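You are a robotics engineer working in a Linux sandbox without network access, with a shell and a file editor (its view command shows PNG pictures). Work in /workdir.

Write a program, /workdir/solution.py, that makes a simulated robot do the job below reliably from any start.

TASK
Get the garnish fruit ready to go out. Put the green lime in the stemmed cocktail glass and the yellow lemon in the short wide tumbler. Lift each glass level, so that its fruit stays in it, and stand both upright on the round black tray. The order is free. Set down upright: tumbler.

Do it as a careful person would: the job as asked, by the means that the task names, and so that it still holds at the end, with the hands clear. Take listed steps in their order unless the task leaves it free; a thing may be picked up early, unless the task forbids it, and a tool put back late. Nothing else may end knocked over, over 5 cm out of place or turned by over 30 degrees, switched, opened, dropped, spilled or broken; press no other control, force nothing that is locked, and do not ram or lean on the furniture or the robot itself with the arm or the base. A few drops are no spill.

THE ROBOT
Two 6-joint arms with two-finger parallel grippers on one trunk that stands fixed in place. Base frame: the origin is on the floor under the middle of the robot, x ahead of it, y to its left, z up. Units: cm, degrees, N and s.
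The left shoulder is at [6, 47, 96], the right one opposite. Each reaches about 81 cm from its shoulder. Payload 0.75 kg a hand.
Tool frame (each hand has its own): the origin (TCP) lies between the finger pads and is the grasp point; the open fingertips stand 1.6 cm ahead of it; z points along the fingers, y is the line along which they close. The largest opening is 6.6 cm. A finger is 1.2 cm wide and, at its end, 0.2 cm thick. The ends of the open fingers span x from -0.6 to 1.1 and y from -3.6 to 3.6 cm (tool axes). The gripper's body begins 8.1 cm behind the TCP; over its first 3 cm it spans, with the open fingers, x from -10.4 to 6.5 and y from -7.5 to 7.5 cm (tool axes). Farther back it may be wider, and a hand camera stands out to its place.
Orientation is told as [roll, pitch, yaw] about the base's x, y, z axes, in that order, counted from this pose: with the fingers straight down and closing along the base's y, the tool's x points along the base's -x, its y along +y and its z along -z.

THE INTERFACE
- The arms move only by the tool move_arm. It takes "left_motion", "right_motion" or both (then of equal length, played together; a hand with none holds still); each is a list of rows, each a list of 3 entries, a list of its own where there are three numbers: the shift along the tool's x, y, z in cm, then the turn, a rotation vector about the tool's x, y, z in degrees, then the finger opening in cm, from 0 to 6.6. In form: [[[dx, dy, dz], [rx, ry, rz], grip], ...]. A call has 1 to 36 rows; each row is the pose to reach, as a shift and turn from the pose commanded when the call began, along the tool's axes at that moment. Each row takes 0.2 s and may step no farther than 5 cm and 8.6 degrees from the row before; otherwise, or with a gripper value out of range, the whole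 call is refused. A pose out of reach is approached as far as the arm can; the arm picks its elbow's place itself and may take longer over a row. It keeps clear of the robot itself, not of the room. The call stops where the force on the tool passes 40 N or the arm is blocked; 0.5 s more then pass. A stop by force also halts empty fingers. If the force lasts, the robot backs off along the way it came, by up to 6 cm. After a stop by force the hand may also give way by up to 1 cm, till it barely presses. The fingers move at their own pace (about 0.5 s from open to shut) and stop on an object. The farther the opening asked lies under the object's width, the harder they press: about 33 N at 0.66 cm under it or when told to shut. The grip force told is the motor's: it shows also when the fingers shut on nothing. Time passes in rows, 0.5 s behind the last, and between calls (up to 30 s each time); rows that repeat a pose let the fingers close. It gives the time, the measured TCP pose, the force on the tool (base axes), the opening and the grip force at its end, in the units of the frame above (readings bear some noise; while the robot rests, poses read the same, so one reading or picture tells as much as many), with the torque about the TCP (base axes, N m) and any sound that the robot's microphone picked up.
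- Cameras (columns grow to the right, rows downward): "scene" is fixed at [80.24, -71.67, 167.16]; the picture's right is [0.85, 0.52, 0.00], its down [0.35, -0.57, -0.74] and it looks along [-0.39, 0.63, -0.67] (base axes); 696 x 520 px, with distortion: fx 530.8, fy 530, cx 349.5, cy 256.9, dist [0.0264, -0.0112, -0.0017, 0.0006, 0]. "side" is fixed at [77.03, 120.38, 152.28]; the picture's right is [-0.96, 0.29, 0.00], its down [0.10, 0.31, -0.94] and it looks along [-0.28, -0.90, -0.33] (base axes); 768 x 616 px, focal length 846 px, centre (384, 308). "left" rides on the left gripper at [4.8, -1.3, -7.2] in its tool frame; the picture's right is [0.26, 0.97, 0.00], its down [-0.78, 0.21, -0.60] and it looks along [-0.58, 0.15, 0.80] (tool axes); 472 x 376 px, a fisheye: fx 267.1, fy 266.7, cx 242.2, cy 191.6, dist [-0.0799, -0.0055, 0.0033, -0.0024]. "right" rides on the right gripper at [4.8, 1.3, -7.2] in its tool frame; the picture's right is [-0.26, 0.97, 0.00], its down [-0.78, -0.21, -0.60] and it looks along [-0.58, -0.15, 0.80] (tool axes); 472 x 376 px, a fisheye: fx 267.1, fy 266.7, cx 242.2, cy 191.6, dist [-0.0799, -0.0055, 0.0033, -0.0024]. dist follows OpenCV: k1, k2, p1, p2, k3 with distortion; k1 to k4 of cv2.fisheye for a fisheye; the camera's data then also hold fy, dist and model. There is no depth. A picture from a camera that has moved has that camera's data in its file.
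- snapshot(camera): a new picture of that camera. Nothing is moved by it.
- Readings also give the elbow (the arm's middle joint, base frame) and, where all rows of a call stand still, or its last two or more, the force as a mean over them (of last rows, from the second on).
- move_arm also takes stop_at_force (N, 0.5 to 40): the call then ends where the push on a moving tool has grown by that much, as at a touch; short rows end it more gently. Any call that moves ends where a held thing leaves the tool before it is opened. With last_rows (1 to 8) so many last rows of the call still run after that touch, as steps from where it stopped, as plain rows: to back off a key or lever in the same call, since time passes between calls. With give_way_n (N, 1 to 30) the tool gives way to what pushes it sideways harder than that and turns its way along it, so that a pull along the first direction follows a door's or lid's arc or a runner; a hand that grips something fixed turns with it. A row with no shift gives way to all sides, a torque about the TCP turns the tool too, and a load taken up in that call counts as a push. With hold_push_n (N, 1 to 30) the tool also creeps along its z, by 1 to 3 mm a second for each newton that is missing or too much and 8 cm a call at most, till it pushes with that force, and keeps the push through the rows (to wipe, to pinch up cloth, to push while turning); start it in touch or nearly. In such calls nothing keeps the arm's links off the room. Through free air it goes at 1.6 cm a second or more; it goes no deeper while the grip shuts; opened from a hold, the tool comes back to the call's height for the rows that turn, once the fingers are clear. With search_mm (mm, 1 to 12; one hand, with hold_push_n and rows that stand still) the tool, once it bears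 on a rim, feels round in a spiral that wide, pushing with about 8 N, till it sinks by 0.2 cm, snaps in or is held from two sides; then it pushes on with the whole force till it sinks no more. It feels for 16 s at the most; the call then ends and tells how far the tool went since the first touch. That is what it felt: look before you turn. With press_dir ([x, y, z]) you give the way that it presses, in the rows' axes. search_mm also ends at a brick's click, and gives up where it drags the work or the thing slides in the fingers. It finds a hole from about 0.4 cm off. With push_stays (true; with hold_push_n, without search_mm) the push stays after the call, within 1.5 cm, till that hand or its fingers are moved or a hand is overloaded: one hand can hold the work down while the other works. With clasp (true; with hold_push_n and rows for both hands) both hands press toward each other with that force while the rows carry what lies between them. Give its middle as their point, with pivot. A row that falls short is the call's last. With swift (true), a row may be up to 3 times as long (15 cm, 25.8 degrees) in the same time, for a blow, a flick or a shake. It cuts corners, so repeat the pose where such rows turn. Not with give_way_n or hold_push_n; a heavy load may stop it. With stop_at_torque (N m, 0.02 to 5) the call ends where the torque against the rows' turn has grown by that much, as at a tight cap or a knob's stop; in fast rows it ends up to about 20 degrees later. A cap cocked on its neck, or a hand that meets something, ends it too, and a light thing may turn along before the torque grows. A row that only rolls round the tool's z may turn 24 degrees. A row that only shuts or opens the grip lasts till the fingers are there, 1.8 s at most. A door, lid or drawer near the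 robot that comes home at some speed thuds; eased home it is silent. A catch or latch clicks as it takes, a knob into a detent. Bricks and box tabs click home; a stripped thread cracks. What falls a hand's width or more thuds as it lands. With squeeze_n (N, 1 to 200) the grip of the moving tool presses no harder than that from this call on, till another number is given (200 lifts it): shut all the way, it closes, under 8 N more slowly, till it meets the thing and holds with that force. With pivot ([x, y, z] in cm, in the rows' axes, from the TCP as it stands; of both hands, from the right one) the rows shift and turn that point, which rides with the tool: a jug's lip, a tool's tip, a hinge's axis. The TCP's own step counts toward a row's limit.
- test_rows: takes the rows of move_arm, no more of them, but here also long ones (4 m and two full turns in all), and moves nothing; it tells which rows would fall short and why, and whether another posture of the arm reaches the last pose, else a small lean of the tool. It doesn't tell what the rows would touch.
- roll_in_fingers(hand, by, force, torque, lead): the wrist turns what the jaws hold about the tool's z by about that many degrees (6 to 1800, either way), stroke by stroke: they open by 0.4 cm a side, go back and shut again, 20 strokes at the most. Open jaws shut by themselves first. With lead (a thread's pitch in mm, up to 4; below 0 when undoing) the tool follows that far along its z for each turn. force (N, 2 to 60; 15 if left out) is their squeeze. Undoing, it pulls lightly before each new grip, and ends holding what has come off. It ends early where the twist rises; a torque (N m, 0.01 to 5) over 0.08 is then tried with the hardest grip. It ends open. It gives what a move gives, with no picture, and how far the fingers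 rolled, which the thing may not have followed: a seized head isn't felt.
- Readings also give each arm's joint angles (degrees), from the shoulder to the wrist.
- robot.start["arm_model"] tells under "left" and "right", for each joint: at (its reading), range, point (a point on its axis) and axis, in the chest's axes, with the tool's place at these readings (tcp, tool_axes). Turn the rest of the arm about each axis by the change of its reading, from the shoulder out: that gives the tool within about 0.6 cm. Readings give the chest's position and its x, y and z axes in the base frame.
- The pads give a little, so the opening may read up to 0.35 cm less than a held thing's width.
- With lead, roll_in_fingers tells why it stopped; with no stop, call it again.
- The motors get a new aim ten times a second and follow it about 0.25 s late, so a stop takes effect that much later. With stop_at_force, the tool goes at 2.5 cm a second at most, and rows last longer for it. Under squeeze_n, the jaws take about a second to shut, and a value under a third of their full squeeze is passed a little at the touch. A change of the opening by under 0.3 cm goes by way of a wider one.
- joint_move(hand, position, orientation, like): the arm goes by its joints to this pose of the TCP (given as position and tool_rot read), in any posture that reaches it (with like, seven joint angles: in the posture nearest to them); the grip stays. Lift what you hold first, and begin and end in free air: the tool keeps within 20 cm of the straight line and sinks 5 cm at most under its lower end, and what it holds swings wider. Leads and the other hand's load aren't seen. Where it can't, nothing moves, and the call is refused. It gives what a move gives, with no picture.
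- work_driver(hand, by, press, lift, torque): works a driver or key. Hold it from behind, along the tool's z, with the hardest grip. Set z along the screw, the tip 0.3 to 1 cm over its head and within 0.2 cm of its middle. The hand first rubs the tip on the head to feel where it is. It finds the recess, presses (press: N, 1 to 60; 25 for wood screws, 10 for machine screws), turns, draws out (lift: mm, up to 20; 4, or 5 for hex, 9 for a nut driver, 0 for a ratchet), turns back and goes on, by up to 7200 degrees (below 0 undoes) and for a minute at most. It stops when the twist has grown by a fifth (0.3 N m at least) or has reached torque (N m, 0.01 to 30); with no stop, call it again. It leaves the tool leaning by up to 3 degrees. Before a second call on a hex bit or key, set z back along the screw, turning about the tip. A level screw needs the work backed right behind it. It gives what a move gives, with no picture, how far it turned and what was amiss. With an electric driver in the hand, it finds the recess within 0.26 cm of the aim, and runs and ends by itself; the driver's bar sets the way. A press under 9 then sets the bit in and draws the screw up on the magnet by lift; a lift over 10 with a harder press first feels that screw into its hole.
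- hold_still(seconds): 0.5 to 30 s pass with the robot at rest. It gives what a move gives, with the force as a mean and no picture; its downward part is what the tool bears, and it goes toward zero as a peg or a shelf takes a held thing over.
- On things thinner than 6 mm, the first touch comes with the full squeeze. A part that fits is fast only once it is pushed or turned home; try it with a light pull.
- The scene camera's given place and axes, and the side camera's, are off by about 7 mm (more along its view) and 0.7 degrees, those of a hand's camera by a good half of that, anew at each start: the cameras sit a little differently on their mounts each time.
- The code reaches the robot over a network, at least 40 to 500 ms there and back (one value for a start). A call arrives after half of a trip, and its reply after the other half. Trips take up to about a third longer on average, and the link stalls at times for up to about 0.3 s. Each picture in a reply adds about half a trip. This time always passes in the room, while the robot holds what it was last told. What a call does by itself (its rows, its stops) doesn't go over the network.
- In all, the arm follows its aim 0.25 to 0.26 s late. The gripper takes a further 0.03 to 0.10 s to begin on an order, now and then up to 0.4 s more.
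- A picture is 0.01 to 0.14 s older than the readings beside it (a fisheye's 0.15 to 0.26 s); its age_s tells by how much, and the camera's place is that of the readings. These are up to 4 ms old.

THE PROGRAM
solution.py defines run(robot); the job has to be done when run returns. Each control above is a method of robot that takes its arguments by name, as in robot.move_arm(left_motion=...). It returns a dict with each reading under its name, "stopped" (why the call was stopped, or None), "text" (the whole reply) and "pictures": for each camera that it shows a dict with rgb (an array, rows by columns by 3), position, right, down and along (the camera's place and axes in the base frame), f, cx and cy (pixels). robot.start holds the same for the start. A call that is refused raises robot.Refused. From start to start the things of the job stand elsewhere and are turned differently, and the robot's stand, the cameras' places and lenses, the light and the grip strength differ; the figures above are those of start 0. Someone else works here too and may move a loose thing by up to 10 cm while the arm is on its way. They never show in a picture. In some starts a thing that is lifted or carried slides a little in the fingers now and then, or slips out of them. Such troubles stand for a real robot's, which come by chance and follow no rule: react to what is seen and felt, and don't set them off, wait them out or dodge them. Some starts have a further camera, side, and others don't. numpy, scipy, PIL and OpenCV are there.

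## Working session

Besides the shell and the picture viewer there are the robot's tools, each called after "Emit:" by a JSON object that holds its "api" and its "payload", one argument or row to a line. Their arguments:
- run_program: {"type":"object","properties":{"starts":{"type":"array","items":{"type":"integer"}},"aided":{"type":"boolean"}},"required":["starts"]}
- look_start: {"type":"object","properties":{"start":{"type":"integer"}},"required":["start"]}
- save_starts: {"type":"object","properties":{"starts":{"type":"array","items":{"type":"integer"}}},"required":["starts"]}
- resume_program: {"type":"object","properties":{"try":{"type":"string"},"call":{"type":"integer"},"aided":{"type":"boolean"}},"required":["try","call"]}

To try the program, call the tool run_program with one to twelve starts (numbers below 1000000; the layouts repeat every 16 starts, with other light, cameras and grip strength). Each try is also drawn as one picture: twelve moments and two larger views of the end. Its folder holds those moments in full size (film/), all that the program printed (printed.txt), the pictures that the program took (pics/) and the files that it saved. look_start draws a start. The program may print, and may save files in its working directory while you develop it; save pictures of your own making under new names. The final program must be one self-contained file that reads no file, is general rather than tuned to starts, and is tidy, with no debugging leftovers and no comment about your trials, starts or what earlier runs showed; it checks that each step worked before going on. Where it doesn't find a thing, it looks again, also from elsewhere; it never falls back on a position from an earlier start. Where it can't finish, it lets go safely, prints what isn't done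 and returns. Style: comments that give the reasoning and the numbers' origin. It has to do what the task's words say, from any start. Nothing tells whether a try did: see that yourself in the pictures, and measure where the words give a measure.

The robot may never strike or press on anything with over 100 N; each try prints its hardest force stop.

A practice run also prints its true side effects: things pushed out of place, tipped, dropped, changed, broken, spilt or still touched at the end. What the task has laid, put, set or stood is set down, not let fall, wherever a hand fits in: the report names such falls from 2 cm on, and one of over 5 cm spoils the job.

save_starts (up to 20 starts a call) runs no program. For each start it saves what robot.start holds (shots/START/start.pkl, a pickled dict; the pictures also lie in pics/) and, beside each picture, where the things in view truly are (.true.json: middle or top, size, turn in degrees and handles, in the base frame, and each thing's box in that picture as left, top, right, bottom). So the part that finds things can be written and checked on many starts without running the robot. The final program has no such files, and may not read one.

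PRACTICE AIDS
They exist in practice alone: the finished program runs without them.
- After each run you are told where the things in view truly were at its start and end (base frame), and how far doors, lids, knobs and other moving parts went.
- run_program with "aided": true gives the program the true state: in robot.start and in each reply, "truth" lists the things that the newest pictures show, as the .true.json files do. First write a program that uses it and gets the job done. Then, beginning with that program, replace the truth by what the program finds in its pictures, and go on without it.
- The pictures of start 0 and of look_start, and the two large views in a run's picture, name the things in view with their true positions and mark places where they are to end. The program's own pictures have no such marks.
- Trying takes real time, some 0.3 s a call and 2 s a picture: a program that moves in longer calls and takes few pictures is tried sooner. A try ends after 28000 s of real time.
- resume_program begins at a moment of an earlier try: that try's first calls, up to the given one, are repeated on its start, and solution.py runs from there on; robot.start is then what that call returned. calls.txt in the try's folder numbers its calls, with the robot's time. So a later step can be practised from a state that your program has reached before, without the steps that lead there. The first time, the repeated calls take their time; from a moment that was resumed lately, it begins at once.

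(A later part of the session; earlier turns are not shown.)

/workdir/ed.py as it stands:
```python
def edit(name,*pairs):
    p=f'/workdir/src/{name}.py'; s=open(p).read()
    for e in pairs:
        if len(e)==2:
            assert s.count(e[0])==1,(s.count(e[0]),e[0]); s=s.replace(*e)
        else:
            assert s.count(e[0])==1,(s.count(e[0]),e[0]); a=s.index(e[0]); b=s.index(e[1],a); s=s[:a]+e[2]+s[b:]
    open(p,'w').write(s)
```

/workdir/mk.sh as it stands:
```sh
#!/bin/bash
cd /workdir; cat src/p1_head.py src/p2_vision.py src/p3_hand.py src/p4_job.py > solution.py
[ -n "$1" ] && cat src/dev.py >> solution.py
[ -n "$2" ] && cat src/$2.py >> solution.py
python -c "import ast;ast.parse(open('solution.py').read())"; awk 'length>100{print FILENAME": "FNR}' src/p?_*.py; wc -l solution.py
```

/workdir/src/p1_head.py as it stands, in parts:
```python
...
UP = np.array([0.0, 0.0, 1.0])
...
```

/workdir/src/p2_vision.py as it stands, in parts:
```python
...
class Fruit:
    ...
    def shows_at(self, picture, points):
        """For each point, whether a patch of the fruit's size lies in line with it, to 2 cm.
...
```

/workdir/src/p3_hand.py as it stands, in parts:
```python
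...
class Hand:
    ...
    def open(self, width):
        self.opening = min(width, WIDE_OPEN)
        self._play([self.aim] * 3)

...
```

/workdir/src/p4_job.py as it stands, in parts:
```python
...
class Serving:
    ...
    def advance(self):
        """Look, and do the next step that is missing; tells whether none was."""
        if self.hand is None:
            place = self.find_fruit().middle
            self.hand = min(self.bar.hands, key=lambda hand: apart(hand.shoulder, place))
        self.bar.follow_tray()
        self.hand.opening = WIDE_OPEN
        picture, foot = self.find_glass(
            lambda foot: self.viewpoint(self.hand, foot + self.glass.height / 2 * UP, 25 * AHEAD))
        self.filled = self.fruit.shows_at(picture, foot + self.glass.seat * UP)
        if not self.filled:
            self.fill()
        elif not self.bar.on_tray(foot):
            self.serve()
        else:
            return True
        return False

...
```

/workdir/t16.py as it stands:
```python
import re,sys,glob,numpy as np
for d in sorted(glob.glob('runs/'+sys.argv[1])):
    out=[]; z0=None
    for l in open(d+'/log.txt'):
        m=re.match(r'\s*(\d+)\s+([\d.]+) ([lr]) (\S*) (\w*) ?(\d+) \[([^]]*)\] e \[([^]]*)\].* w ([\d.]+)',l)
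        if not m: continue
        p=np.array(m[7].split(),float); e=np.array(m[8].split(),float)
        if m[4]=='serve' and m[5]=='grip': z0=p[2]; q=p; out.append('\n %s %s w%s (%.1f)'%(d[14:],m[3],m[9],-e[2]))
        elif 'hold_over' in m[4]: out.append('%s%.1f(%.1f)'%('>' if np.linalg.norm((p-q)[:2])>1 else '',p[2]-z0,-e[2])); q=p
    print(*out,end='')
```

```bash
cd /workdir && sed -n 300,570p src/p4_job.py
```

```text
        options = [(abs(tilt - self.pick_tilts[0]) / 10 + abs(lean) / 8,
                    (heading(planned.axis) + flip, tilt, lean))
                   for flip, tilt, lean in product((0, 180), self.pick_tilts, range(-24, 25, 8))]
        way = hand.choose(options, poses_for, self.bar.obstacles())
        hand.travel(backed(self.fruit_grasp(*way), 14))
        for distance in (7, 3.5, 0):
            aim, seen = hand.aim, self.find_fruit()
            if (hand.aim is not aim or apart(seen.middle, planned.middle) > 1.5
                    or abs(seen.axis @ planned.axis) < np.cos(np.radians(20))):
                return False
            hand.move(backed(self.fruit_grasp(*way), distance), within=0.25 + distance / 8)
        return True

    def check_hold(self, picture):
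        """See how the fruit sits in the fingers now: it may have slid."""
        if self.hand.width < self.fruit.radius:
            raise Setback(f"the {self.fruit.name} has slipped out")
        point, axes = self.hand.pose
        middle, axis, _ = self.held
        seen = self.fruit.around(picture, point + axes @ middle, axes @ axis, 15)
        if seen:
            self.held = Sighting((seen.middle - point) @ axes, seen.axis @ axes, seen.misfit)

    def holding_over(self, foot, height):
        """The pose that holds the fruit's middle at that height over the glass's foot."""
        def pose_for(axes, height):
            return Pose(foot + height * UP - axes @ self.held.middle, axes)

        options = []
        for swing, tilt in product(range(-30, 31, 10), range(15, 76, 3)):
            axes = tool_axes(self.hand.bearing(foot) + swing, tilt)
            change = np.linalg.norm(turn_of(axes.T @ self.hand.pose.axes))
            options.append((self.slant(axes) / 10 + abs(swing) / 60 + change / 50, axes))
        heights = (self.release[0], self.glass.height + self.fruit.half_length + 4)
        axes = self.hand.choose(options, lambda axes: [pose_for(axes, h) for h in heights],
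                                self.bar.obstacles(but=self.glass))
        return pose_for(axes, height)

    def insert(self):
        """Lower the held fruit into the glass till it, or the fingers, come to rest."""
        hand, glass = self.hand, self.glass
        over = glass.height + self.fruit.half_length + 0.8  # its tip just clears the rim

        def viewing(foot):
            return self.viewpoint(hand, foot + glass.height / 2 * UP,
                                  (14 + glass.height) * BESIDE_FRUIT, foot[2] + over + 2)

        def hovering(picture, foot):
            self.check_hold(picture)
            return self.holding_over(foot, over)

        pose = hovering(*self.close_in(viewing, hovering))
        hand.move(pose, GENTLE, within=0.25, sag=hand.sag)
        first, last = (pose.point[2] - over + height for height in self.release)
        hand.move(Pose(at_height(pose.point, first), pose.axes), GENTLE)
        hand.lower_to_touch(last)
        if hand.height > first + 1:
            raise Setback(f"the {self.fruit.name} does not go into the {glass.name}")
        hand.open(hand.width + 0.8)  # any wider and the fingers would push the glass
        self.filled = True
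        hand.move(shifted(hand.pose, 7 * UP), GENTLE)

    def fill(self):
        hand, fruit = self.hand, self.fruit
        if not any(self.reach_fruit() for _ in range(5)):
            raise Setback(f"the {fruit.name} does not lie still")
        grasp = hand.pose
        self.held = Sighting((self.lying.middle - grasp.point) @ grasp.axes * [1, 0, 1],
                             self.lying.axis @ grasp.axes, 0)  # the fingers centre it
        try:
            if not 1.5 * fruit.radius < hand.grip(FRUIT_SQUEEZE) < 2.4 * fruit.radius:
                hand.open(WIDE_OPEN)
                raise Setback(f"the fingers missed the {fruit.name}")
            self.insert()
        finally:
            if hand.holding:  # it did not get into the glass: lay it back
                hand.travel(shifted(grasp, 1.5 * UP), STEADY)
                hand.lower_to_touch(grasp.point[2])
                hand.open(WIDE_OPEN)

    # ------------------------------------------------------------------------ the glass

    def wall_grasp(self, foot, way, out=0.0):
        """The glass's wall between the fingertips, or the hand drawn out along the wall.

        way: the hand's swing off the arm's line, its tilt, and the glass's side (1 is left).
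        """
        (swing, tilt, side), (radius, lean) = way, self.glass.pinch
        yaw = self.hand.bearing(foot) + swing
        leaning = turn(-lean * side * direction(yaw))
        axes = leaning @ tool_axes(yaw, tilt)
        wall = foot + radius * direction(yaw + 90 * side) + (self.glass.height - BITE / 2) * UP
        behind_tips = BITE / 2 / np.cos(np.radians(tilt))
        return Pose(wall + axes @ [-0.4, 0, behind_tips - 1.6] + out * leaning @ UP, axes)

    def way_for(self, foot):
        """The steepest way to pinch the glass that reaches both its place and the tray."""
        hand, spot = self.hand, self.bar.spot_for(self.hand, self.glass)
        options = [(abs(swing) / 30 + (tilt - 15) / 8 + 2 * (side != self.side * hand.outward),
                    (swing, tilt, side))
                   for swing, tilt, side in product((-30, 0, 30), range(15, 56, 4), (-1, 1))]
        return hand.choose(options, lambda way: [self.wall_grasp(place, way, out)
                                                 for place in (foot, spot) for out in (0, 7)],
                           self.bar.obstacles(but=self.glass))

    def serve(self):
        """Pinch the glass's wall, carry it to the tray and let go."""
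        hand, glass = self.hand, self.glass

        def viewing(foot):
            axes = self.wall_grasp(foot, self.way_for(foot)).axes
            return hand.facing(foot + 0.65 * glass.height * UP, axes, (10 + glass.height) * AHEAD)

        def hovering(_, foot):
            hand.opening = 2.4
            return self.wall_grasp(foot, self.way_for(foot), BITE + 1.3)

        _, foot = self.close_in(viewing, hovering)
        way = self.way_for(foot)
        grasp = self.wall_grasp(foot, way)
        self.side = -self.side  # should this fail, the fruit may be leaning on that wall
        try:
            hand.move(self.wall_grasp(foot, way, BITE - 1), GENTLE, within=0.3)
            hand.open(1.0)  # close along the wall, the inner finger slips past the fruit
            hand.move(grasp, GENTLE, sag=hand.sag)
            if hand.height > grasp.point[2] + 1:
                raise Setback(f"the finger does not get past the {self.fruit.name}")
            if not 0.15 < hand.grip(FULL_SQUEEZE) < 1.4:
                raise Setback(f"the fingers missed the wall of the {glass.name}")
            Load(self, way).deliver()
        finally:
            hand.open(self.let_go)
            hand.move(shifted(hand.pose, self.wall_grasp(foot, way, 7).point - grasp.point), GENTLE)


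class Load:
    """A filled glass that has just been pinched, on its way to the tray."""

    def __init__(self, serving, way):
        self.serving, self.way = serving, way
        self.bar, self.hand, self.glass = serving.bar, serving.hand, serving.glass
        self.place = self.bar.places.pop(self.glass)
        point, axes = self.hand.pose
        self.seat = (self.place + self.glass.seat * UP - point) @ axes  # in the tool frame
        self.hang = self.first_hang = point[2] - self.place[2]  # of the foot below the TCP
        self.first_depth = self.fruit_depth()

    def fruit_depth(self):
        """How far the fruit lies below the hand's camera, or None.

        The glass distorts its size, so this goes by the slope of the line of sight.
        """
        point, axes = self.hand.pose
        picture, seat = self.hand.look(), point + axes @ self.seat
        seen = self.serving.fruit.around(picture, seat, UP, 40)
        if seen is None:
            return None
        sight = seen.middle - picture.eye
        return -sight[2] * apart(seat, picture.eye) / apart(sight, 0)

    def follow_slide(self):
        depth = self.fruit_depth()
        if None not in (depth, self.first_depth):
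            self.hang = self.first_hang + np.clip(depth - self.first_depth, 0, BITE)

    def hold_over(self, place, height, speed=GENTLE, within=None):
        """Hold the glass level, with its foot at this height over the place."""
        point, axes = self.serving.wall_grasp(place, self.way)
        self.hand.move(Pose(at_height(point, height + self.hang), axes), speed, within,
                       sag=max(0, self.hand.sag))
        self.place = place
        if not self.hand.holding:
            raise Setback(f"the {self.glass.name} has slipped out")

    def stand_down(self):
        ground = self.bar.ground(self.place)[2]
        self.hold_over(self.place, ground + 1)
        self.hand.lower_to_touch(ground + self.first_hang - 1.5)

    def cross(self):
        """Go by short legs, as the glass may slide down and the tray may be moved."""
        for _ in range(20):
            if self.hand.height - self.hang < COUNTER + LIFT - 0.6:
                self.hold_over(self.place, COUNTER + LIFT, within=0.5)
            else:
                self.bar.follow_tray()
                rest = self.bar.spot_for(self.hand, self.glass) - self.place
                if apart(rest, 0) < 1.5:
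                    return
                leg = rest / np.ceil(apart(rest, 0) / LEG)
                self.hold_over(self.place + leg, COUNTER + LIFT, STEADY)
            self.follow_slide()
        raise Setback(f"the {self.glass.name} does not get to the tray")

    def deliver(self):
        """Stand the glass on the tray; failing that, back where it was."""
        origin = self.place
        try:
            for _ in range(3):
                self.cross()
                self.stand_down()
                self.bar.follow_tray()
                if self.bar.on_tray(self.place):
                    return
            raise Setback("the tray does not stand still")
        except Setback:
            if self.hand.holding:
                with suppress(Setback):
                    for place in (self.place, origin):
                        self.hold_over(place, COUNTER + LIFT + 0.5, STEADY, within=0.6)
                self.stand_down()
            raise
        finally:
            self.bar.places[self.glass] = self.bar.ground(self.place)


class LemonInTumbler(Serving):
    fruit, glass = LEMON, TUMBLER
    # Gripped at a slant, camera uppermost, the lemon stands on end once the hand tilts forward.
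    # Held behind its middle, it is more than half inside when the fingers meet the rim.
    grip_behind, pick_tilts = 1.2, (-40, -45, -35, -50, -30, -25, -20)
    release = (TUMBLER.height + 0.3, 6.0)
    let_go = 1.2

    def slant(self, axes):
        """By how much the lemon is off the vertical."""
        return np.degrees(np.arccos(min(1, abs(axes[2] @ self.held.axis))))


class LimeInCocktailGlass(Serving):
    fruit, glass = LIME, COCKTAIL_GLASS
    grip_behind, pick_tilts = 0.0, (0, 15, -15, 30, -30)
    release = (COCKTAIL_GLASS.seat + 1.6, COCKTAIL_GLASS.seat + 0.4)
    let_go = 1.8

    def slant(self, axes):
        """By how much the fingers are off the vertical: the steeper, the deeper they fit in."""
        return np.degrees(np.arccos(-axes[2, 2]))


def persist(step, tries):
    """Repeat the step till it reports that its work is done; tells whether it did."""
    for _ in range(tries):
        try:
            if step():
                return True
        except Setback as setback:
            print(f"Setback: {setback}.")
    return False


def run(robot):
    bar = Bar(robot)
    # The tall glass goes last: it tips more easily, and no hand has to work beside it then.
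    servings = [LemonInTumbler(bar), LimeInCocktailGlass(bar)]
    done = []
    if persist(bar.calibrate, 3):
        for serving in servings:
            if persist(serving.advance, 9):
                done.append(serving)
            persist(bar.clear_hands, 3)
    for serving in servings:
        if serving in done and not persist(serving.still_stands, 1):
            if not persist(serving.advance, 5):
                done.remove(serving)
            persist(bar.clear_hands, 3)
        verdict = "Done: the {} with the {} in it stands on the tray." if serving in done else (
            "Not done: the {} with the {} in it is not on the tray.")
        print(verdict.format(serving.glass.name, serving.fruit.name))
```

```bash
cd /workdir && python - <<'E'
from ed import edit
edit('p4_job',("self.filled = self.fruit.shows_at(picture, foot + self.glass.seat * UP)","self.filled = bool(self.fruit.shows_at(picture, foot + self.glass.seat * UP))"))
s=open('src/dev.py').read().replace('[-900:]','[-400:]'); open('src/dev.py','w').write(s)
E
./mk.sh dev inj; cat ev.py
```

```text
1514 solution.py
"""events in logs: things that moved while not held, tilts, lowest carry clearance, falls"""
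import re,sys,glob,numpy as np
np.set_printoptions(suppress=True,precision=1)
for d in sorted(glob.glob('/workdir/runs/'+sys.argv[1])):
    T={}; out=[]; tcp=None; w=6.6; pw=6.6; tilt={}; clr={}; hi={}; rel={}; where=''
    for l in open(d+'/log.txt'):
        m=re.match(r'\s*(\d+)\s+([\d.]+) ([lr]) (\S*) .*?\[([^]]*)\] e .* w ([\d.]+)',l)
        if m: tcp=np.array(m[5].split(),float); pw=w; w=float(m[6]); where=m[4]
        new={n:np.array(eval(v)) for n,v in re.findall(r'(lemo|lime|tumb|cock|roun)(\[[^]]*\])',l)}
        for n,v in new.items():
            if n in T:
                dv=v-T[n]; g=n in('tumb','cock'); held=(.15<w<.9 if g else 3.5<w<5.7 and abs(w-pw)<.5) and np.linalg.norm(tcp-v[:3])<(10.5 if g else 4.5) and n!='roun'
                ing=n in('lemo','lime') and np.linalg.norm((T[n]-T['tumb' if n=='lemo' else 'cock'])[:2])<2 and 'open' not in l
                if g: tilt[n]=max(tilt.get(n,0),v[3])
                if held:
                    r=np.linalg.norm(tcp-v[:3])
                    if n in rel and abs(r-rel[n])>.6: out.append('%s %s slid %.1f'%(l.split()[0],n,r-rel[n]))
                    rel[n]=r
                    if g:
                        z=v[2]-(4.6 if n=='tumb' else 7)-90; hi[n]=max(hi.get(n,0),z)
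                        if 13<np.linalg.norm((v-T['roun'])[:2])<23: clr[n]=min(clr.get(n,9),z-2.45)
                else:
                    rel.pop(n,0)
                    if np.linalg.norm(dv[:3])>1 and not ing: out.append('%s %s %s%s'%(l.split()[0],where.split('/')[-1],n,dv[:3]))
        T.update(new)
    print(d[14:],'tilt',*['%d'%v for v in tilt.values()],'clear',*['%.1f'%v for v in clr.values()],'high',*['%.1f'%v for v in hi.values()],'|',' | '.join(out[:14]))
```

Emit:
{"api": "run_program", "payload": {
  "starts": [97,100],
  "aided": true
}}

```text
start 97: the program ran to its end; ended at 258 s after 212 calls; force stops 0; side effects: none; picture: runs/020_start97/film.png
truly, at the start (base frame, cm): lime middle [46.0, -32.0, 92.3], turned -112.0 degrees; cocktail glass middle [56.9, -26.2, 97.0], turned -164.0 degrees; lemon middle [37.4, 28.9, 92.8], turned -125.0 degrees; tumbler middle [62.1, 28.0, 94.6], turned -86.0 degrees; round tray middle [48.2, 3.6, 91.2], turned -87.0 degrees; sponge middle [42.0, -61.0, 91.6]; plastic cup middle [45.0, 71.0, 94.4], turned -90.0 degrees; plastic cup middle [56.0, 71.0, 94.4], turned 10.0 degrees; plastic cup middle [41.0, 81.0, 94.4], turned 60.0 degrees
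truly, at the end (base frame, cm): lime middle [44.9, -2.8, 102.4], turned 71.0 degrees; cocktail glass middle [44.0, -3.6, 97.4], turned -134.0 degrees; lemon middle [44.4, 11.2, 95.3], turned -37.0 degrees; tumbler middle [44.7, 10.6, 95.0], turned -104.0 degrees; round tray middle [48.2, 3.6, 91.2], turned -87.0 degrees; sponge middle [42.0, -61.0, 91.6]; plastic cup middle [45.0, 71.0, 94.4], turned -90.0 degrees; plastic cup middle [56.0, 71.0, 94.4], turned 10.0 degrees; plastic cup middle [41.0, 81.0, 94.4], turned 60.0 degrees
truly, parts that move: lane two send button slides from 0 (shut) to 2 (open) mm: -0 at the start, -0 to -0 on the way, -0 at the end; lane three send button slides from 0 (shut) to 2 (open) mm: -0 at the start, -0 to -0 on the way, -0 at the end; lane five send button slides from 0 (shut) to 2 (open) mm: -0 at the start, -0 to -0 on the way, -0 at the end; lane four send button slides from 0 (shut) to 2 (open) mm: -0 at the start, -0 to -0 on the way, -0 at the end; lane one send button slides from 0 (shut) to 2 (open) mm: -0 at the start, -0 to -0 on the way, -0 at the end; lane six send button slides from 0 (shut) to 2 (open) mm: -0 at the start, -0 to -0 on the way, -0 at the end
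258s Done: the tumbler with the lemon in it stands on the tray.
258s Done: the cocktail glass with the lime in it stands on the tray.

start 100: the program ran to its end; ended at 306 s after 213 calls; force stops 0; side effects: none; picture: runs/020_start100/film.png
truly, at the start (base frame, cm): lime middle [38.5, -38.3, 92.3], turned 28.0 degrees; cocktail glass middle [53.7, -37.8, 97.0], turned -18.0 degrees; lemon middle [40.3, 26.5, 92.8], turned -53.0 degrees; tumbler middle [52.6, 17.2, 94.6], turned -44.0 degrees; round tray middle [46.0, -10.0, 91.3], turned -90.0 degrees; plastic cup middle [40.0, 56.0, 94.4], turned -90.0 degrees; plastic cup middle [36.0, 66.0, 94.4], turned 60.0 degrees; plastic cup middle [51.0, 56.0, 94.4], turned 10.0 degrees; plastic cup middle [47.0, 65.0, 94.4], turned -40.0 degrees; sponge middle [37.0, -76.0, 91.6]; tall glass middle [40.0, 79.0, 97.5], turned -90.0 degrees; lane five send button middle [62.9, -44.4, 90.2], slid to -0.0 (shut 0.0, open 0.2); jigger middle [60.0, 68.0, 94.4], turned -90.0 degrees; lane one send button middle [65.0, 48.7, 90.2], slid to -0.0 (shut 0.0, open 0.2)
truly, at the end (base frame, cm): lime middle [42.7, -18.5, 102.0], turned 46.0 degrees; cocktail glass middle [42.7, -18.6, 97.4], turned 13.0 degrees; lemon middle [43.4, -3.0, 95.9], turned -147.0 degrees; tumbler middle [43.0, -2.6, 95.0], turned -59.0 degrees; round tray middle [46.0, -10.0, 91.3], turned -90.0 degrees; plastic cup middle [40.0, 56.0, 94.4], turned -90.0 degrees; plastic cup middle [36.0, 66.0, 94.4], turned 60.0 degrees; plastic cup middle [51.0, 56.0, 94.4], turned 10.0 degrees; plastic cup middle [47.0, 65.0, 94.4], turned -40.0 degrees; sponge middle [37.0, -76.0, 91.6]; tall glass middle [40.0, 79.0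, 97.5], turned -90.0 degrees; lane five send button middle [62.9, -44.4, 90.2], slid to -0.0 (shut 0.0, open 0.2)
truly, parts that move: lane five send button slides from 0 (shut) to 2 (open) mm: -0 at the start, -0 to -0 on the way, -0 at the end; lane one send button slides from 0 (shut) to 2 (open) mm: -0 at the start, -0 to -0 on the way, -0 at the end; lane two send button slides from 0 (shut) to 2 (open) mm: -0 at the start, -0 to -0 on the way, -0 at the end; lane three send button slides from 0 (shut) to 2 (open) mm: -0 at the start, -0 to -0 on the way, -0 at the end; lane four send button slides from 0 (shut) to 2 (open) mm: -0 at the start, -0 to -0 on the way, -0 at the end; lane six send button slides from 0 (shut) to 2 (open) mm: -0 at the start, -0 to -0 on the way, -0 at the end
304s Done: the tumbler with the lemon in it stands on the tray.
304s Done: the cocktail glass with the lime in it stands on the tray.
```

```bash
cd /workdir && python ev.py '020*'; grep -h INJECT runs/020*/log.txt; python t16.py '020*'
```

```text
020_start100 tilt 5 3 clear 1.8 1.5 high 4.5 4.1 | 65 insert lemo[ 0.4  0.  -3.7]
020_start97 tilt 4 3 clear 1.5 1.6 high 4.2 4.3 | 51 insert lemo[-1.  -0.6 -3.7] | 203 serve lime[ 0.9 -0.7 -0.1]
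 30  53.0 INJECT insert/close_in [-4.85 -5.81  0.  ]
 39  73.7 INJECT close_in/find_glass [-7.89  5.89  0.  ]
 69 120.0 INJECT serve/close_in [-6.13 -6.54  0.  ]
 95 153.3 INJECT cross/follow_slide [-3.55  3.44  0.  ]
120 183.7 INJECT find_fruit [-7.41 -4.42  0.  ]
154 235.4 INJECT serve/close_in [1.71 5.1  0.  ]
158 241.1 INJECT close_in/find_glass [7.   2.77 0.  ]
187 277.9 INJECT cross/follow_slide [4.38 1.54 0.  ]
 29  43.0 INJECT insert/close_in [4.96 6.05 0.  ]
 57  83.4 INJECT close_in/find_glass [1.99 2.63 0.  ]
 92 117.7 INJECT cross/follow_slide [ 2.3  -7.03  0.  ]
131 166.1 INJECT insert/close_in [6.77 1.63 0.  ]
137 179.5 INJECT close_in/find_glass [-4.41 -6.6   0.  ]
185 232.7 INJECT cross/follow_slide [ 1.78 -5.93  0.  ]

 100 l w0.53 (-0.2) 3.0(0.9) 3.8(0.9) >4.4(0.6) >4.1(0.7) >4.2(0.7) >4.0(0.8) >4.1(0.9) 1.8(0.8) 
 100 r w0.43 (-0.7) 3.7(0.3) >4.3(0.1) >4.1(0.1) >4.2(0.1) >4.3(0.1) >3.9(0.3) 1.6(0.2)
 97 l w0.53 (-0.2) 3.3(0.6) 4.0(0.5) >3.5(1.0) >4.0(0.9) >4.0(1.0) >4.1(1.0) >3.8(1.1) >4.4(1.1) 1.9(0.6) 
 97 r w0.44 (-0.3) 3.7(0.2) 4.3(0.3) >4.1(0.4) >4.5(0.4) >4.5(0.2) >4.3(0.3) >4.3(0.4) >4.4(0.4) 1.9(0.6)
```

Emit:
{"api": "run_program", "payload": {
  "starts": [103,104,105,106,108,109,110,111],
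  "aided": true
}}

```text
start 103: the program ran to its end; ended at 298 s after 213 calls; force stops 0; side effects: none; picture: runs/021_start103/film.png
truly, at the start (base frame, cm): lime middle [37.3, -31.1, 92.3], turned 150.0 degrees; cocktail glass middle [54.3, -28.0, 97.0], turned 112.0 degrees; lemon middle [37.3, 36.3, 92.8], turned 27.0 degrees; tumbler middle [57.9, 37.3, 94.6], turned 24.0 degrees; round tray middle [51.0, 5.0, 91.3], turned -90.0 degrees; sponge middle [42.0, -61.0, 91.6]; plastic cup middle [45.0, 71.0, 94.4], turned -90.0 degrees; plastic cup middle [56.0, 71.0, 94.4], turned 10.0 degrees; plastic cup middle [41.0, 81.0, 94.4], turned 60.0 degrees
truly, at the end (base frame, cm): lime middle [47.5, -1.9, 102.1], turned -132.0 degrees; cocktail glass middle [47.4, -2.3, 97.4], turned 137.0 degrees; lemon middle [46.7, 11.7, 95.7], turned 50.0 degrees; tumbler middle [46.9, 12.1, 95.0], turned -11.0 degrees; round tray middle [51.0, 5.0, 91.3], turned -90.0 degrees; sponge middle [42.0, -61.0, 91.6]; plastic cup middle [45.0, 71.0, 94.4], turned -90.0 degrees; plastic cup middle [56.0, 71.0, 94.4], turned 10.0 degrees; plastic cup middle [41.0, 81.0, 94.4], turned 60.0 degrees
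truly, parts that move: lane two send button slides from 0 (shut) to 2 (open) mm: -0 at the start, -0 to -0 on the way, -0 at the end; lane three send button slides from 0 (shut) to 2 (open) mm: -0 at the start, -0 to -0 on the way, -0 at the end; lane five send button slides from 0 (shut) to 2 (open) mm: -0 at the start, -0 to -0 on the way, -0 at the end; lane four send button slides from 0 (shut) to 2 (open) mm: -0 at the start, -0 to -0 on the way, -0 at the end; lane one send button slides from 0 (shut) to 2 (open) mm: -0 at the start, -0 to -0 on the way, -0 at the end; lane six send button slides from 0 (shut) to 2 (open) mm: -0 at the start, -0 to -0 on the way, -0 at the end
297s Done: the tumbler with the lemon in it stands on the tray.
297s Done: the cocktail glass with the lime in it stands on the tray.

start 104: the program ran to its end; ended at 287 s after 219 calls; force stops 0; side effects: none; picture: runs/021_start104/film.png
truly, at the start (base frame, cm): lime middle [39.3, -26.4, 92.3], turned 177.0 degrees; cocktail glass middle [50.1, -29.3, 97.0], turned 74.0 degrees; lemon middle [29.5, 38.3, 92.8], turned 13.0 degrees; tumbler middle [48.9, 32.5, 94.6], turned 141.0 degrees; round tray middle [37.3, 1.3, 91.2], turned -84.0 degrees; sponge middle [32.0, -61.0, 91.6]; plastic cup middle [35.0, 71.0, 94.4], turned -90.0 degrees; plastic cup middle [46.0, 71.0, 94.4], turned 10.0 degrees; lane two send button middle [57.1, 40.2, 90.2], slid to -0.0 (shut 0.0, open 0.2); plastic cup middle [31.0, 81.0, 94.4], turned 60.0 degrees; lane six send button middle [61.3, -52.7, 90.2], slid to -0.0 (shut 0.0, open 0.2); plastic cup middle [42.0, 80.0, 94.4], turned -40.0 degrees; lane five send button middle [57.9, -29.4, 90.2], slid to -0.0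 (shut 0.0, open 0.2); lane one send button middle [60.0, 63.7, 90.2], slid to -0.0 (shut 0.0, open 0.2); coaster middle [35.0, -82.0, 91.5], turned -76.0 degrees; coaster middle [35.0, -82.0, 90.9], turned -83.0 degrees
truly, at the end (base frame, cm): lime middle [35.1, -6.2, 102.2], turned 61.0 degrees; cocktail glass middle [34.1, -6.4, 97.4], turned 111.0 degrees; lemon middle [34.1, 8.8, 95.8], turned -147.0 degrees; tumbler middle [33.9, 9.3, 95.0], turned 102.0 degrees; round tray middle [37.3, 1.3, 91.2], turned -84.0 degrees; sponge middle [32.0, -61.0, 91.6]; plastic cup middle [35.0, 71.0, 94.4], turned -90.0 degrees; plastic cup middle [46.0, 71.0, 94.4], turned 10.0 degrees; lane two send button middle [57.1, 40.2, 90.2], slid to -0.0 (shut 0.0, open 0.2); plastic cup middle [31.0, 81.0, 94.4], turned 60.0 degrees; lane six send button middle [61.3, -52.7, 90.2], slid to -0.0 (shut 0.0, open 0.2); plastic cup middle [42.0, 80.0, 94.4], turned -40.0 degrees; lane five send button middle [57.9, -29.4, 90.2], slid to -0.0 (shut 0.0, open 0.2); coaster middle [35.0, -82.0, 91.5], turned -76.0 degrees; lane one send button middle [60.0, 63.7, 90.2], slid to -0.0 (shut 0.0, open 0.2); coaster middle [35.0, -82.0, 90.9], turned -83.0 degrees
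truly, parts that move: lane two send button slides from 0 (shut) to 2 (open) mm: -0 at the start, -0 to -0 on the way, -0 at the end; lane six send button slides from 0 (shut) to 2 (open) mm: -0 at the start, -0 to -0 on the way, -0 at the end; lane five send button slides from 0 (shut) to 2 (open) mm: -0 at the start, -0 to -0 on the way, -0 at the end; lane one send button slides from 0 (shut) to 2 (open) mm: -0 at the start, -0 to -0 on the way, -0 at the end; lane three send button slides from 0 (shut) to 2 (open) mm: -0 at the start, -0 to -0 on the way, -0 at the end; lane four send button slides from 0 (shut) to 2 (open) mm: -0 at the start, -0 to -0 on the way, -0 at the end; sugar syrup pump slides from 0 (shut) to 18 (open) mm: -0 at the start, -0 to -0 on the way, -0 at the end
286s Done: the tumbler with the lemon in it stands on the tray.
286s Done: the cocktail glass with the lime in it stands on the tray.

start 105: the program ran to its end; ended at 292 s after 225 calls; force stops 0; side effects: none; picture: runs/021_start105/film.png
truly, at the start (base frame, cm): lime middle [32.5, -37.8, 92.3], turned -108.0 degrees; cocktail glass middle [45.5, -34.0, 97.0], turned 162.0 degrees; lemon middle [44.8, 25.9, 92.8], turned 82.0 degrees; tumbler middle [56.7, 27.1, 94.6], turned -89.0 degrees; round tray middle [46.0, 0.0, 91.3], turned -90.0 degrees; plastic cup middle [40.0, 66.0, 94.4], turned -90.0 degrees; sponge middle [37.0, -66.0, 91.6]; plastic cup middle [51.0, 66.0, 94.4], turned 10.0 degrees; plastic cup middle [36.0, 76.0, 94.4], turned 60.0 degrees; plastic cup middle [47.0, 75.0, 94.4], turned -40.0 degrees; lane two send button middle [62.1, 35.2, 90.2], slid to -0.0 (shut 0.0, open 0.2); lane five send button middle [62.9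, -34.4, 90.2], slid to -0.0 (shut 0.0, open 0.2); lane one send button middle [65.0, 58.7, 90.2], slid to -0.0 (shut 0.0, open 0.2)
truly, at the end (base frame, cm): lime middle [41.4, -8.9, 102.0], turned 52.0 degrees; cocktail glass middle [41.2, -8.9, 97.4], turned -168.0 degrees; lemon middle [41.4, 6.0, 95.5], turned 155.0 degrees; tumbler middle [41.5, 6.3, 95.0], turned -122.0 degrees; round tray middle [46.0, 0.0, 91.3], turned -90.0 degrees; plastic cup middle [40.0, 66.0, 94.4], turned -90.0 degrees; sponge middle [37.0, -66.0, 91.6]; plastic cup middle [51.0, 66.0, 94.4], turned 10.0 degrees; plastic cup middle [36.0, 76.0, 94.4], turned 60.0 degrees; plastic cup middle [47.0, 75.0, 94.4], turned -40.0 degrees; lane two send button middle [62.1, 35.2, 90.2], slid to -0.0 (shut 0.0, open 0.2); lane five send button middle [62.9, -34.4, 90.2], slid to -0.0 (shut 0.0, open 0.2)
truly, parts that move: lane two send button slides from 0 (shut) to 2 (open) mm: -0 at the start, -0 to -0 on the way, -0 at the end; lane five send button slides from 0 (shut) to 2 (open) mm: -0 at the start, -0 to -0 on the way, -0 at the end; lane one send button slides from 0 (shut) to 2 (open) mm: -0 at the start, -0 to -0 on the way, -0 at the end; lane three send button slides from 0 (shut) to 2 (open) mm: -0 at the start, -0 to -0 on the way, -0 at the end; lane four send button slides from 0 (shut) to 2 (open) mm: -0 at the start, -0 to -0 on the way, -0 at the end; lane six send button slides from 0 (shut) to 2 (open) mm: -0 at the start, -0 to -0 on the way, -0 at the end
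291s Done: the tumbler with the lemon in it stands on the tray.
291s Done: the cocktail glass with the lime in it stands on the tray.

start 106: the program ran to its end; ended at 354 s after 270 calls; force stops 0; side effects: none; picture: runs/021_start106/film.png
truly, at the start (base frame, cm): lime middle [45.0, -27.3, 92.3], turned 132.0 degrees; cocktail glass middle [60.8, -35.6, 97.0], turned 58.0 degrees; lemon middle [44.9, 24.4, 92.8], turned 109.0 degrees; tumbler middle [61.5, 26.7, 94.6], turned -158.0 degrees; round tray middle [56.0, 0.0, 91.3], turned -90.0 degrees; sponge middle [47.0, -66.0, 91.6]; plastic cup middle [50.0, 66.0, 94.4], turned -90.0 degrees; plastic cup middle [46.0, 76.0, 94.4], turned 60.0 degrees; plastic cup middle [61.0, 66.0, 94.4], turned 10.0 degrees; plastic cup middle [57.0, 75.0, 94.4], turned -40.0 degrees
truly, at the end (base frame, cm): lime middle [53.9, -8.8, 102.2], turned -147.0 degrees; cocktail glass middle [53.6, -8.7, 97.4], turned 86.0 degrees; lemon middle [51.3, 7.0, 95.6], turned 160.0 degrees; tumbler middle [51.8, 7.0, 95.0], turned -169.0 degrees; round tray middle [56.0, 0.0, 91.3], turned -90.0 degrees; sponge middle [47.0, -66.0, 91.6]; plastic cup middle [50.0, 66.0, 94.4], turned -90.0 degrees; plastic cup middle [46.0, 76.0, 94.4], turned 60.0 degrees; plastic cup middle [61.0, 66.0, 94.4], turned 10.0 degrees; plastic cup middle [57.0, 75.0, 94.4], turned -40.0 degrees
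truly, parts that move: lane two send button slides from 0 (shut) to 2 (open) mm: -0 at the start, -0 to -0 on the way, -0 at the end; lane three send button slides from 0 (shut) to 2 (open) mm: -0 at the start, -0 to -0 on the way, -0 at the end; lane five send button slides from 0 (shut) to 2 (open) mm: -0 at the start, -0 to -0 on the way, -0 at the end; lane four send button slides from 0 (shut) to 2 (open) mm: -0 at the start, -0 to -0 on the way, -0 at the end; lane one send button slides from 0 (shut) to 2 (open) mm: -0 at the start, -0 to -0 on the way, -0 at the end; shaker lid turns from 0 (shut) to 100 (open) degrees: 100 at the start, 100 to 100 on the way, 100 at the end; lane six send button slides from 0 (shut) to 2 (open) mm: -0 at the start, -0 to -0 on the way, -0 at the end; sugar syrup pump slides from 0 (shut) to 18 (open) mm: -0 at the start, -0 to -0 on the way, -0 at the end
353s Done: the tumbler with the lemon in it stands on the tray.
353s Done: the cocktail glass with the lime in it stands on the tray.

start 108: the program ran to its end; ended at 253 s after 201 calls; force stops 0; side effects: none; picture: runs/021_start108/film.png
truly, at the start (base frame, cm): lime middle [33.3, -18.3, 92.3], turned 75.0 degrees; cocktail glass middle [49.5, -31.7, 97.0], turned 61.0 degrees; lemon middle [28.2, 39.7, 92.8], turned 66.0 degrees; tumbler middle [50.7, 31.3, 94.6], turned 142.0 degrees; round tray middle [41.0, 5.0, 91.3], turned -90.0 degrees; sponge middle [32.0, -61.0, 91.6]; plastic cup middle [35.0, 71.0, 94.4], turned -90.0 degrees; plastic cup middle [46.0, 71.0, 94.4], turned 10.0 degrees; lane two send button middle [57.1, 40.2, 90.2], slid to -0.0 (shut 0.0, open 0.2); plastic cup middle [31.0, 81.0, 94.4], turned 60.0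 degrees; lane six send button middle [61.3, -52.7, 90.2], slid to -0.0 (shut 0.0, open 0.2); plastic cup middle [42.0, 80.0, 94.4], turned -40.0 degrees; lane five send button middle [57.9, -29.4, 90.2], slid to -0.0 (shut 0.0, open 0.2); coaster middle [35.0, -82.0, 91.5], turned -76.0 degrees; lane one send button middle [60.0, 63.7, 90.2], slid to -0.0 (shut 0.0, open 0.2); coaster middle [35.0, -82.0, 90.9], turned -83.0 degrees
truly, at the end (base frame, cm): lime middle [38.1, -3.6, 102.0], turned 61.0 degrees; cocktail glass middle [37.9, -3.6, 97.4], turned 94.0 degrees; lemon middle [77.5, 15.0, 86.3], turned -171.0 degrees; tumbler middle [50.7, 31.3, 94.6], turned 142.0 degrees; round tray middle [41.0, 5.0, 91.3], turned -90.0 degrees; sponge middle [32.0, -61.0, 91.6]; plastic cup middle [35.0, 71.0, 94.4], turned -90.0 degrees; plastic cup middle [46.0, 71.0, 94.4], turned 10.0 degrees; lane two send button middle [57.1, 40.2, 90.2], slid to -0.0 (shut 0.0, open 0.2); plastic cup middle [31.0, 81.0, 94.4], turned 60.0 degrees; lane six send button middle [61.3, -52.7, 90.2], slid to -0.0 (shut 0.0, open 0.2); plastic cup middle [42.0, 80.0, 94.4], turned -40.0 degrees; lane five send button middle [57.9, -29.4, 90.2], slid to -0.0 (shut 0.0, open 0.2); coaster middle [35.0, -82.0, 91.5], turned -76.0 degrees; coaster middle [35.0, -82.0, 90.9], turned -83.0 degrees; coaster middle [35.0, -82.0, 90.3], turned -90.0 degrees
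truly, parts that move: lane two send button slides from 0 (shut) to 2 (open) mm: -0 at the start, -0 to -0 on the way, -0 at the end; lane six send button slides from 0 (shut) to 2 (open) mm: -0 at the start, -0 to -0 on the way, -0 at the end; lane five send button slides from 0 (shut) to 2 (open) mm: -0 at the start, -0 to -0 on the way, -0 at the end; lane one send button slides from 0 (shut) to 2 (open) mm: -0 at the start, -0 to -0 on the way, -0 at the end; lane three send button slides from 0 (shut) to 2 (open) mm: -0 at the start, -0 to -0 on the way, -0 at the end; lane four send button slides from 0 (shut) to 2 (open) mm: -0 at the start, -0 to -0 on the way, -0 at the end; sugar syrup pump slides from 0 (shut) to 18 (open) mm: -0 at the start, -0 to -0 on the way, -0 at the end
88s Setback: stopped in row 7 (left hand): the held thing left the tool; the commanded pose is now the measured one.
127s Setback: the left hand finds no way to get there.
130s Setback: the left hand finds no way to get there.
132s Setback: the left hand finds no way to get there.
133s Setback: the left hand finds no way to get there.
135s Setback: the left hand finds no way to get there.
137s Setback: the left hand finds no way to get there.
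138s Setback: the left hand finds no way to get there.
140s Setback: the left hand finds no way to get there.
253s Not done: the tumbler with the lemon in it is not on the tray.
253s Done: the cocktail glass with the lime in it stands on the tray.

start 109: the program ran to its end; ended at 330 s after 230 calls; force stops 0; side effects: none; picture: runs/021_start109/film.png
truly, at the start (base frame, cm): lime middle [46.0, -23.1, 92.3], turned -29.0 degrees; cocktail glass middle [60.3, -29.2, 97.0], turned -157.0 degrees; lemon middle [45.3, 33.5, 92.8], turned -39.0 degrees; tumbler middle [60.1, 37.2, 94.6], turned -167.0 degrees; round tray middle [51.0, 5.0, 91.3], turned -90.0 degrees; sponge middle [42.0, -61.0, 91.6]; plastic cup middle [45.0, 71.0, 94.4], turned -90.0 degrees; plastic cup middle [56.0, 71.0, 94.4], turned 10.0 degrees; plastic cup middle [41.0, 81.0, 94.4], turned 60.0 degrees
truly, at the end (base frame, cm): lime middle [48.2, -3.1, 102.2], turned -140.0 degrees; cocktail glass middle [47.6, -2.9, 97.4], turned -126.0 degrees; lemon middle [47.1, 13.4, 95.7], turned -101.0 degrees; tumbler middle [46.8, 12.7, 95.0], turned 164.0 degrees; round tray middle [51.0, 5.0, 91.3], turned -90.0 degrees; sponge middle [42.0, -61.0, 91.6]; plastic cup middle [45.0, 71.0, 94.4], turned -90.0 degrees; plastic cup middle [56.0, 71.0, 94.4], turned 10.0 degrees; plastic cup middle [41.0, 81.0, 94.4], turned 60.0 degrees
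truly, parts that move: lane two send button slides from 0 (shut) to 2 (open) mm: -0 at the start, -0 to -0 on the way, -0 at the end; lane three send button slides from 0 (shut) to 2 (open) mm: -0 at the start, -0 to -0 on the way, -0 at the end; lane five send button slides from 0 (shut) to 2 (open) mm: -0 at the start, -0 to -0 on the way, -0 at the end; lane four send button slides from 0 (shut) to 2 (open) mm: -0 at the start, -0 to -0 on the way, -0 at the end; lane one send button slides from 0 (shut) to 2 (open) mm: -0 at the start, -0 to -0 on the way, -0 at the end; lane six send button slides from 0 (shut) to 2 (open) mm: -0 at the start, -0 to -0 on the way, -0 at the end
130s Setback: the finger does not get past the lemon.
329s Done: the tumbler with the lemon in it stands on the tray.
329s Done: the cocktail glass with the lime in it stands on the tray.

start 110: the program ran to its end; ended at 306 s after 207 calls; force stops 0; side effects: none; picture: runs/021_start110/film.png
truly, at the start (base frame, cm): lime middle [37.8, -32.2, 92.3], turned 0.0 degrees; cocktail glass middle [56.0, -31.7, 97.0], turned 159.0 degrees; lemon middle [39.1, 22.8, 92.8], turned -115.0 degrees; tumbler middle [51.6, 20.8, 94.6], turned 176.0 degrees; round tray middle [46.0, -5.0, 91.3], turned -90.0 degrees; plastic cup middle [40.0, 61.0, 94.4], turned -90.0 degrees; plastic cup middle [36.0, 71.0, 94.4], turned 60.0 degrees; plastic cup middle [51.0, 61.0, 94.4], turned 10.0 degrees; sponge middle [37.0, -71.0, 91.6]; plastic cup middle [47.0, 70.0, 94.4], turned -40.0 degrees; lane five send button middle [62.9, -39.4, 90.2], slid to -0.0 (shut 0.0, open 0.2); tall glass middle [40.0, 84.0, 97.5], turned -90.0 degrees; lane one send button middle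 [65.0, 53.7, 90.2], slid to -0.0 (shut 0.0, open 0.2); lane two send button middle [62.1, 30.2, 90.2], slid to -0.0 (shut 0.0, open 0.2)
truly, at the end (base frame, cm): lime middle [42.5, -12.8, 102.1], turned -130.0 degrees; cocktail glass middle [42.1, -12.9, 97.4], turned -171.0 degrees; lemon middle [43.0, 3.8, 94.7], turned 122.0 degrees; tumbler middle [43.0, 3.8, 95.0], turned 158.0 degrees; round tray middle [46.0, -5.0, 91.3], turned -90.0 degrees; plastic cup middle [40.0, 61.0, 94.4], turned -90.0 degrees; plastic cup middle [36.0, 71.0, 94.4], turned 60.0 degrees; plastic cup middle [51.0, 61.0, 94.4], turned 10.0 degrees; sponge middle [37.0, -71.0, 91.6]; plastic cup middle [47.0, 70.0, 94.4], turned -40.0 degrees; lane five send button middle [62.9, -39.4, 90.2], slid to -0.0 (shut 0.0, open 0.2); tall glass middle [40.0, 84.0, 97.5], turned -90.0 degrees; lane one send button middle [65.0, 53.7, 90.2], slid to -0.0 (shut 0.0, open 0.2); lane two send button middle [62.1, 30.2, 90.2], slid to -0.0 (shut 0.0, open 0.2)
truly, parts that move: lane five send button slides from 0 (shut) to 2 (open) mm: -0 at the start, -0 to -0 on the way, -0 at the end; lane one send button slides from 0 (shut) to 2 (open) mm: -0 at the start, -0 to -0 on the way, -0 at the end; lane two send button slides from 0 (shut) to 2 (open) mm: -0 at the start, -0 to -0 on the way, -0 at the end; lane three send button slides from 0 (shut) to 2 (open) mm: -0 at the start, -0 to -0 on the way, -0 at the end; lane four send button slides from 0 (shut) to 2 (open) mm: -0 at the start, -0 to -0 on the way, -0 at the end; lane six send button slides from 0 (shut) to 2 (open) mm: -0 at the start, -0 to -0 on the way, -0 at the end
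304s Done: the tumbler with the lemon in it stands on the tray.
304s Done: the cocktail glass with the lime in it stands on the tray.

start 111: the program ran to its end; ended at 298 s after 211 calls; force stops 0; side effects: none; picture: runs/021_start111/film.png
truly, at the start (base frame, cm): lime middle [33.3, -28.8, 92.3], turned -10.0 degrees; cocktail glass middle [55.2, -24.6, 97.0], turned 70.0 degrees; lemon middle [37.5, 29.8, 92.8], turned 96.0 degrees; tumbler middle [53.3, 38.9, 94.6], turned -35.0 degrees; round tray middle [46.0, 5.0, 91.3], turned -90.0 degrees; sponge middle [37.0, -61.0, 91.6]; plastic cup middle [40.0, 71.0, 94.4], turned -90.0 degrees; plastic cup middle [51.0, 71.0, 94.4], turned 10.0 degrees; plastic cup middle [36.0, 81.0, 94.4], turned 60.0 degrees; lane two send button middle [62.1, 40.2, 90.2], slid to -0.0 (shut 0.0, open 0.2); coaster middle [40.0, -82.0, 91.5], turned -76.0 degrees; coaster middle [40.0, -82.0, 90.9], turned -83.0 degrees; coaster middle [40.0, -82.0, 90.3], turned -90.0 degrees; lane six send button middle [66.3, -52.7, 90.2], slid to -0.0 (shut 0.0, open 0.2)
truly, at the end (base frame, cm): lime middle [43.4, -4.1, 102.1], turned 54.0 degrees; cocktail glass middle [43.1, -4.4, 97.4], turned 95.0 degrees; lemon middle [41.8, 12.5, 94.8], turned 99.0 degrees; tumbler middle [41.7, 12.4, 95.0], turned -70.0 degrees; round tray middle [46.0, 5.0, 91.3], turned -90.0 degrees; sponge middle [37.0, -61.0, 91.6]; plastic cup middle [40.0, 71.0, 94.4], turned -90.0 degrees; lane two send button middle [62.1, 40.2, 90.2], slid to -0.0 (shut 0.0, open 0.2); coaster middle [40.0, -82.0, 91.5], turned -76.0 degrees; coaster middle [40.0, -82.0, 90.9], turned -83.0 degrees; coaster middle [40.0, -82.0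, 90.3], turned -90.0 degrees; lane six send button middle [66.3, -52.7, 90.2], slid to -0.0 (shut 0.0, open 0.2)
truly, parts that move: lane two send button slides from 0 (shut) to 2 (open) mm: -0 at the start, -0 to -0 on the way, -0 at the end; lane six send button slides from 0 (shut) to 2 (open) mm: -0 at the start, -0 to -0 on the way, -0 at the end; lane three send button slides from 0 (shut) to 2 (open) mm: -0 at the start, -0 to -0 on the way, -0 at the end; lane one send button slides from 0 (shut) to 2 (open) mm: -0 at the start, -0 to -0 on the way, -0 at the end; lane five send button slides from 0 (shut) to 2 (open) mm: -0 at the start, -0 to -0 on the way, -0 at the end; lane four send button slides from 0 (shut) to 2 (open) mm: -0 at the start, -0 to -0 on the way, -0 at the end
296s Done: the tumbler with the lemon in it stands on the tray.
296s Done: the cocktail glass with the lime in it stands on the tray.
```

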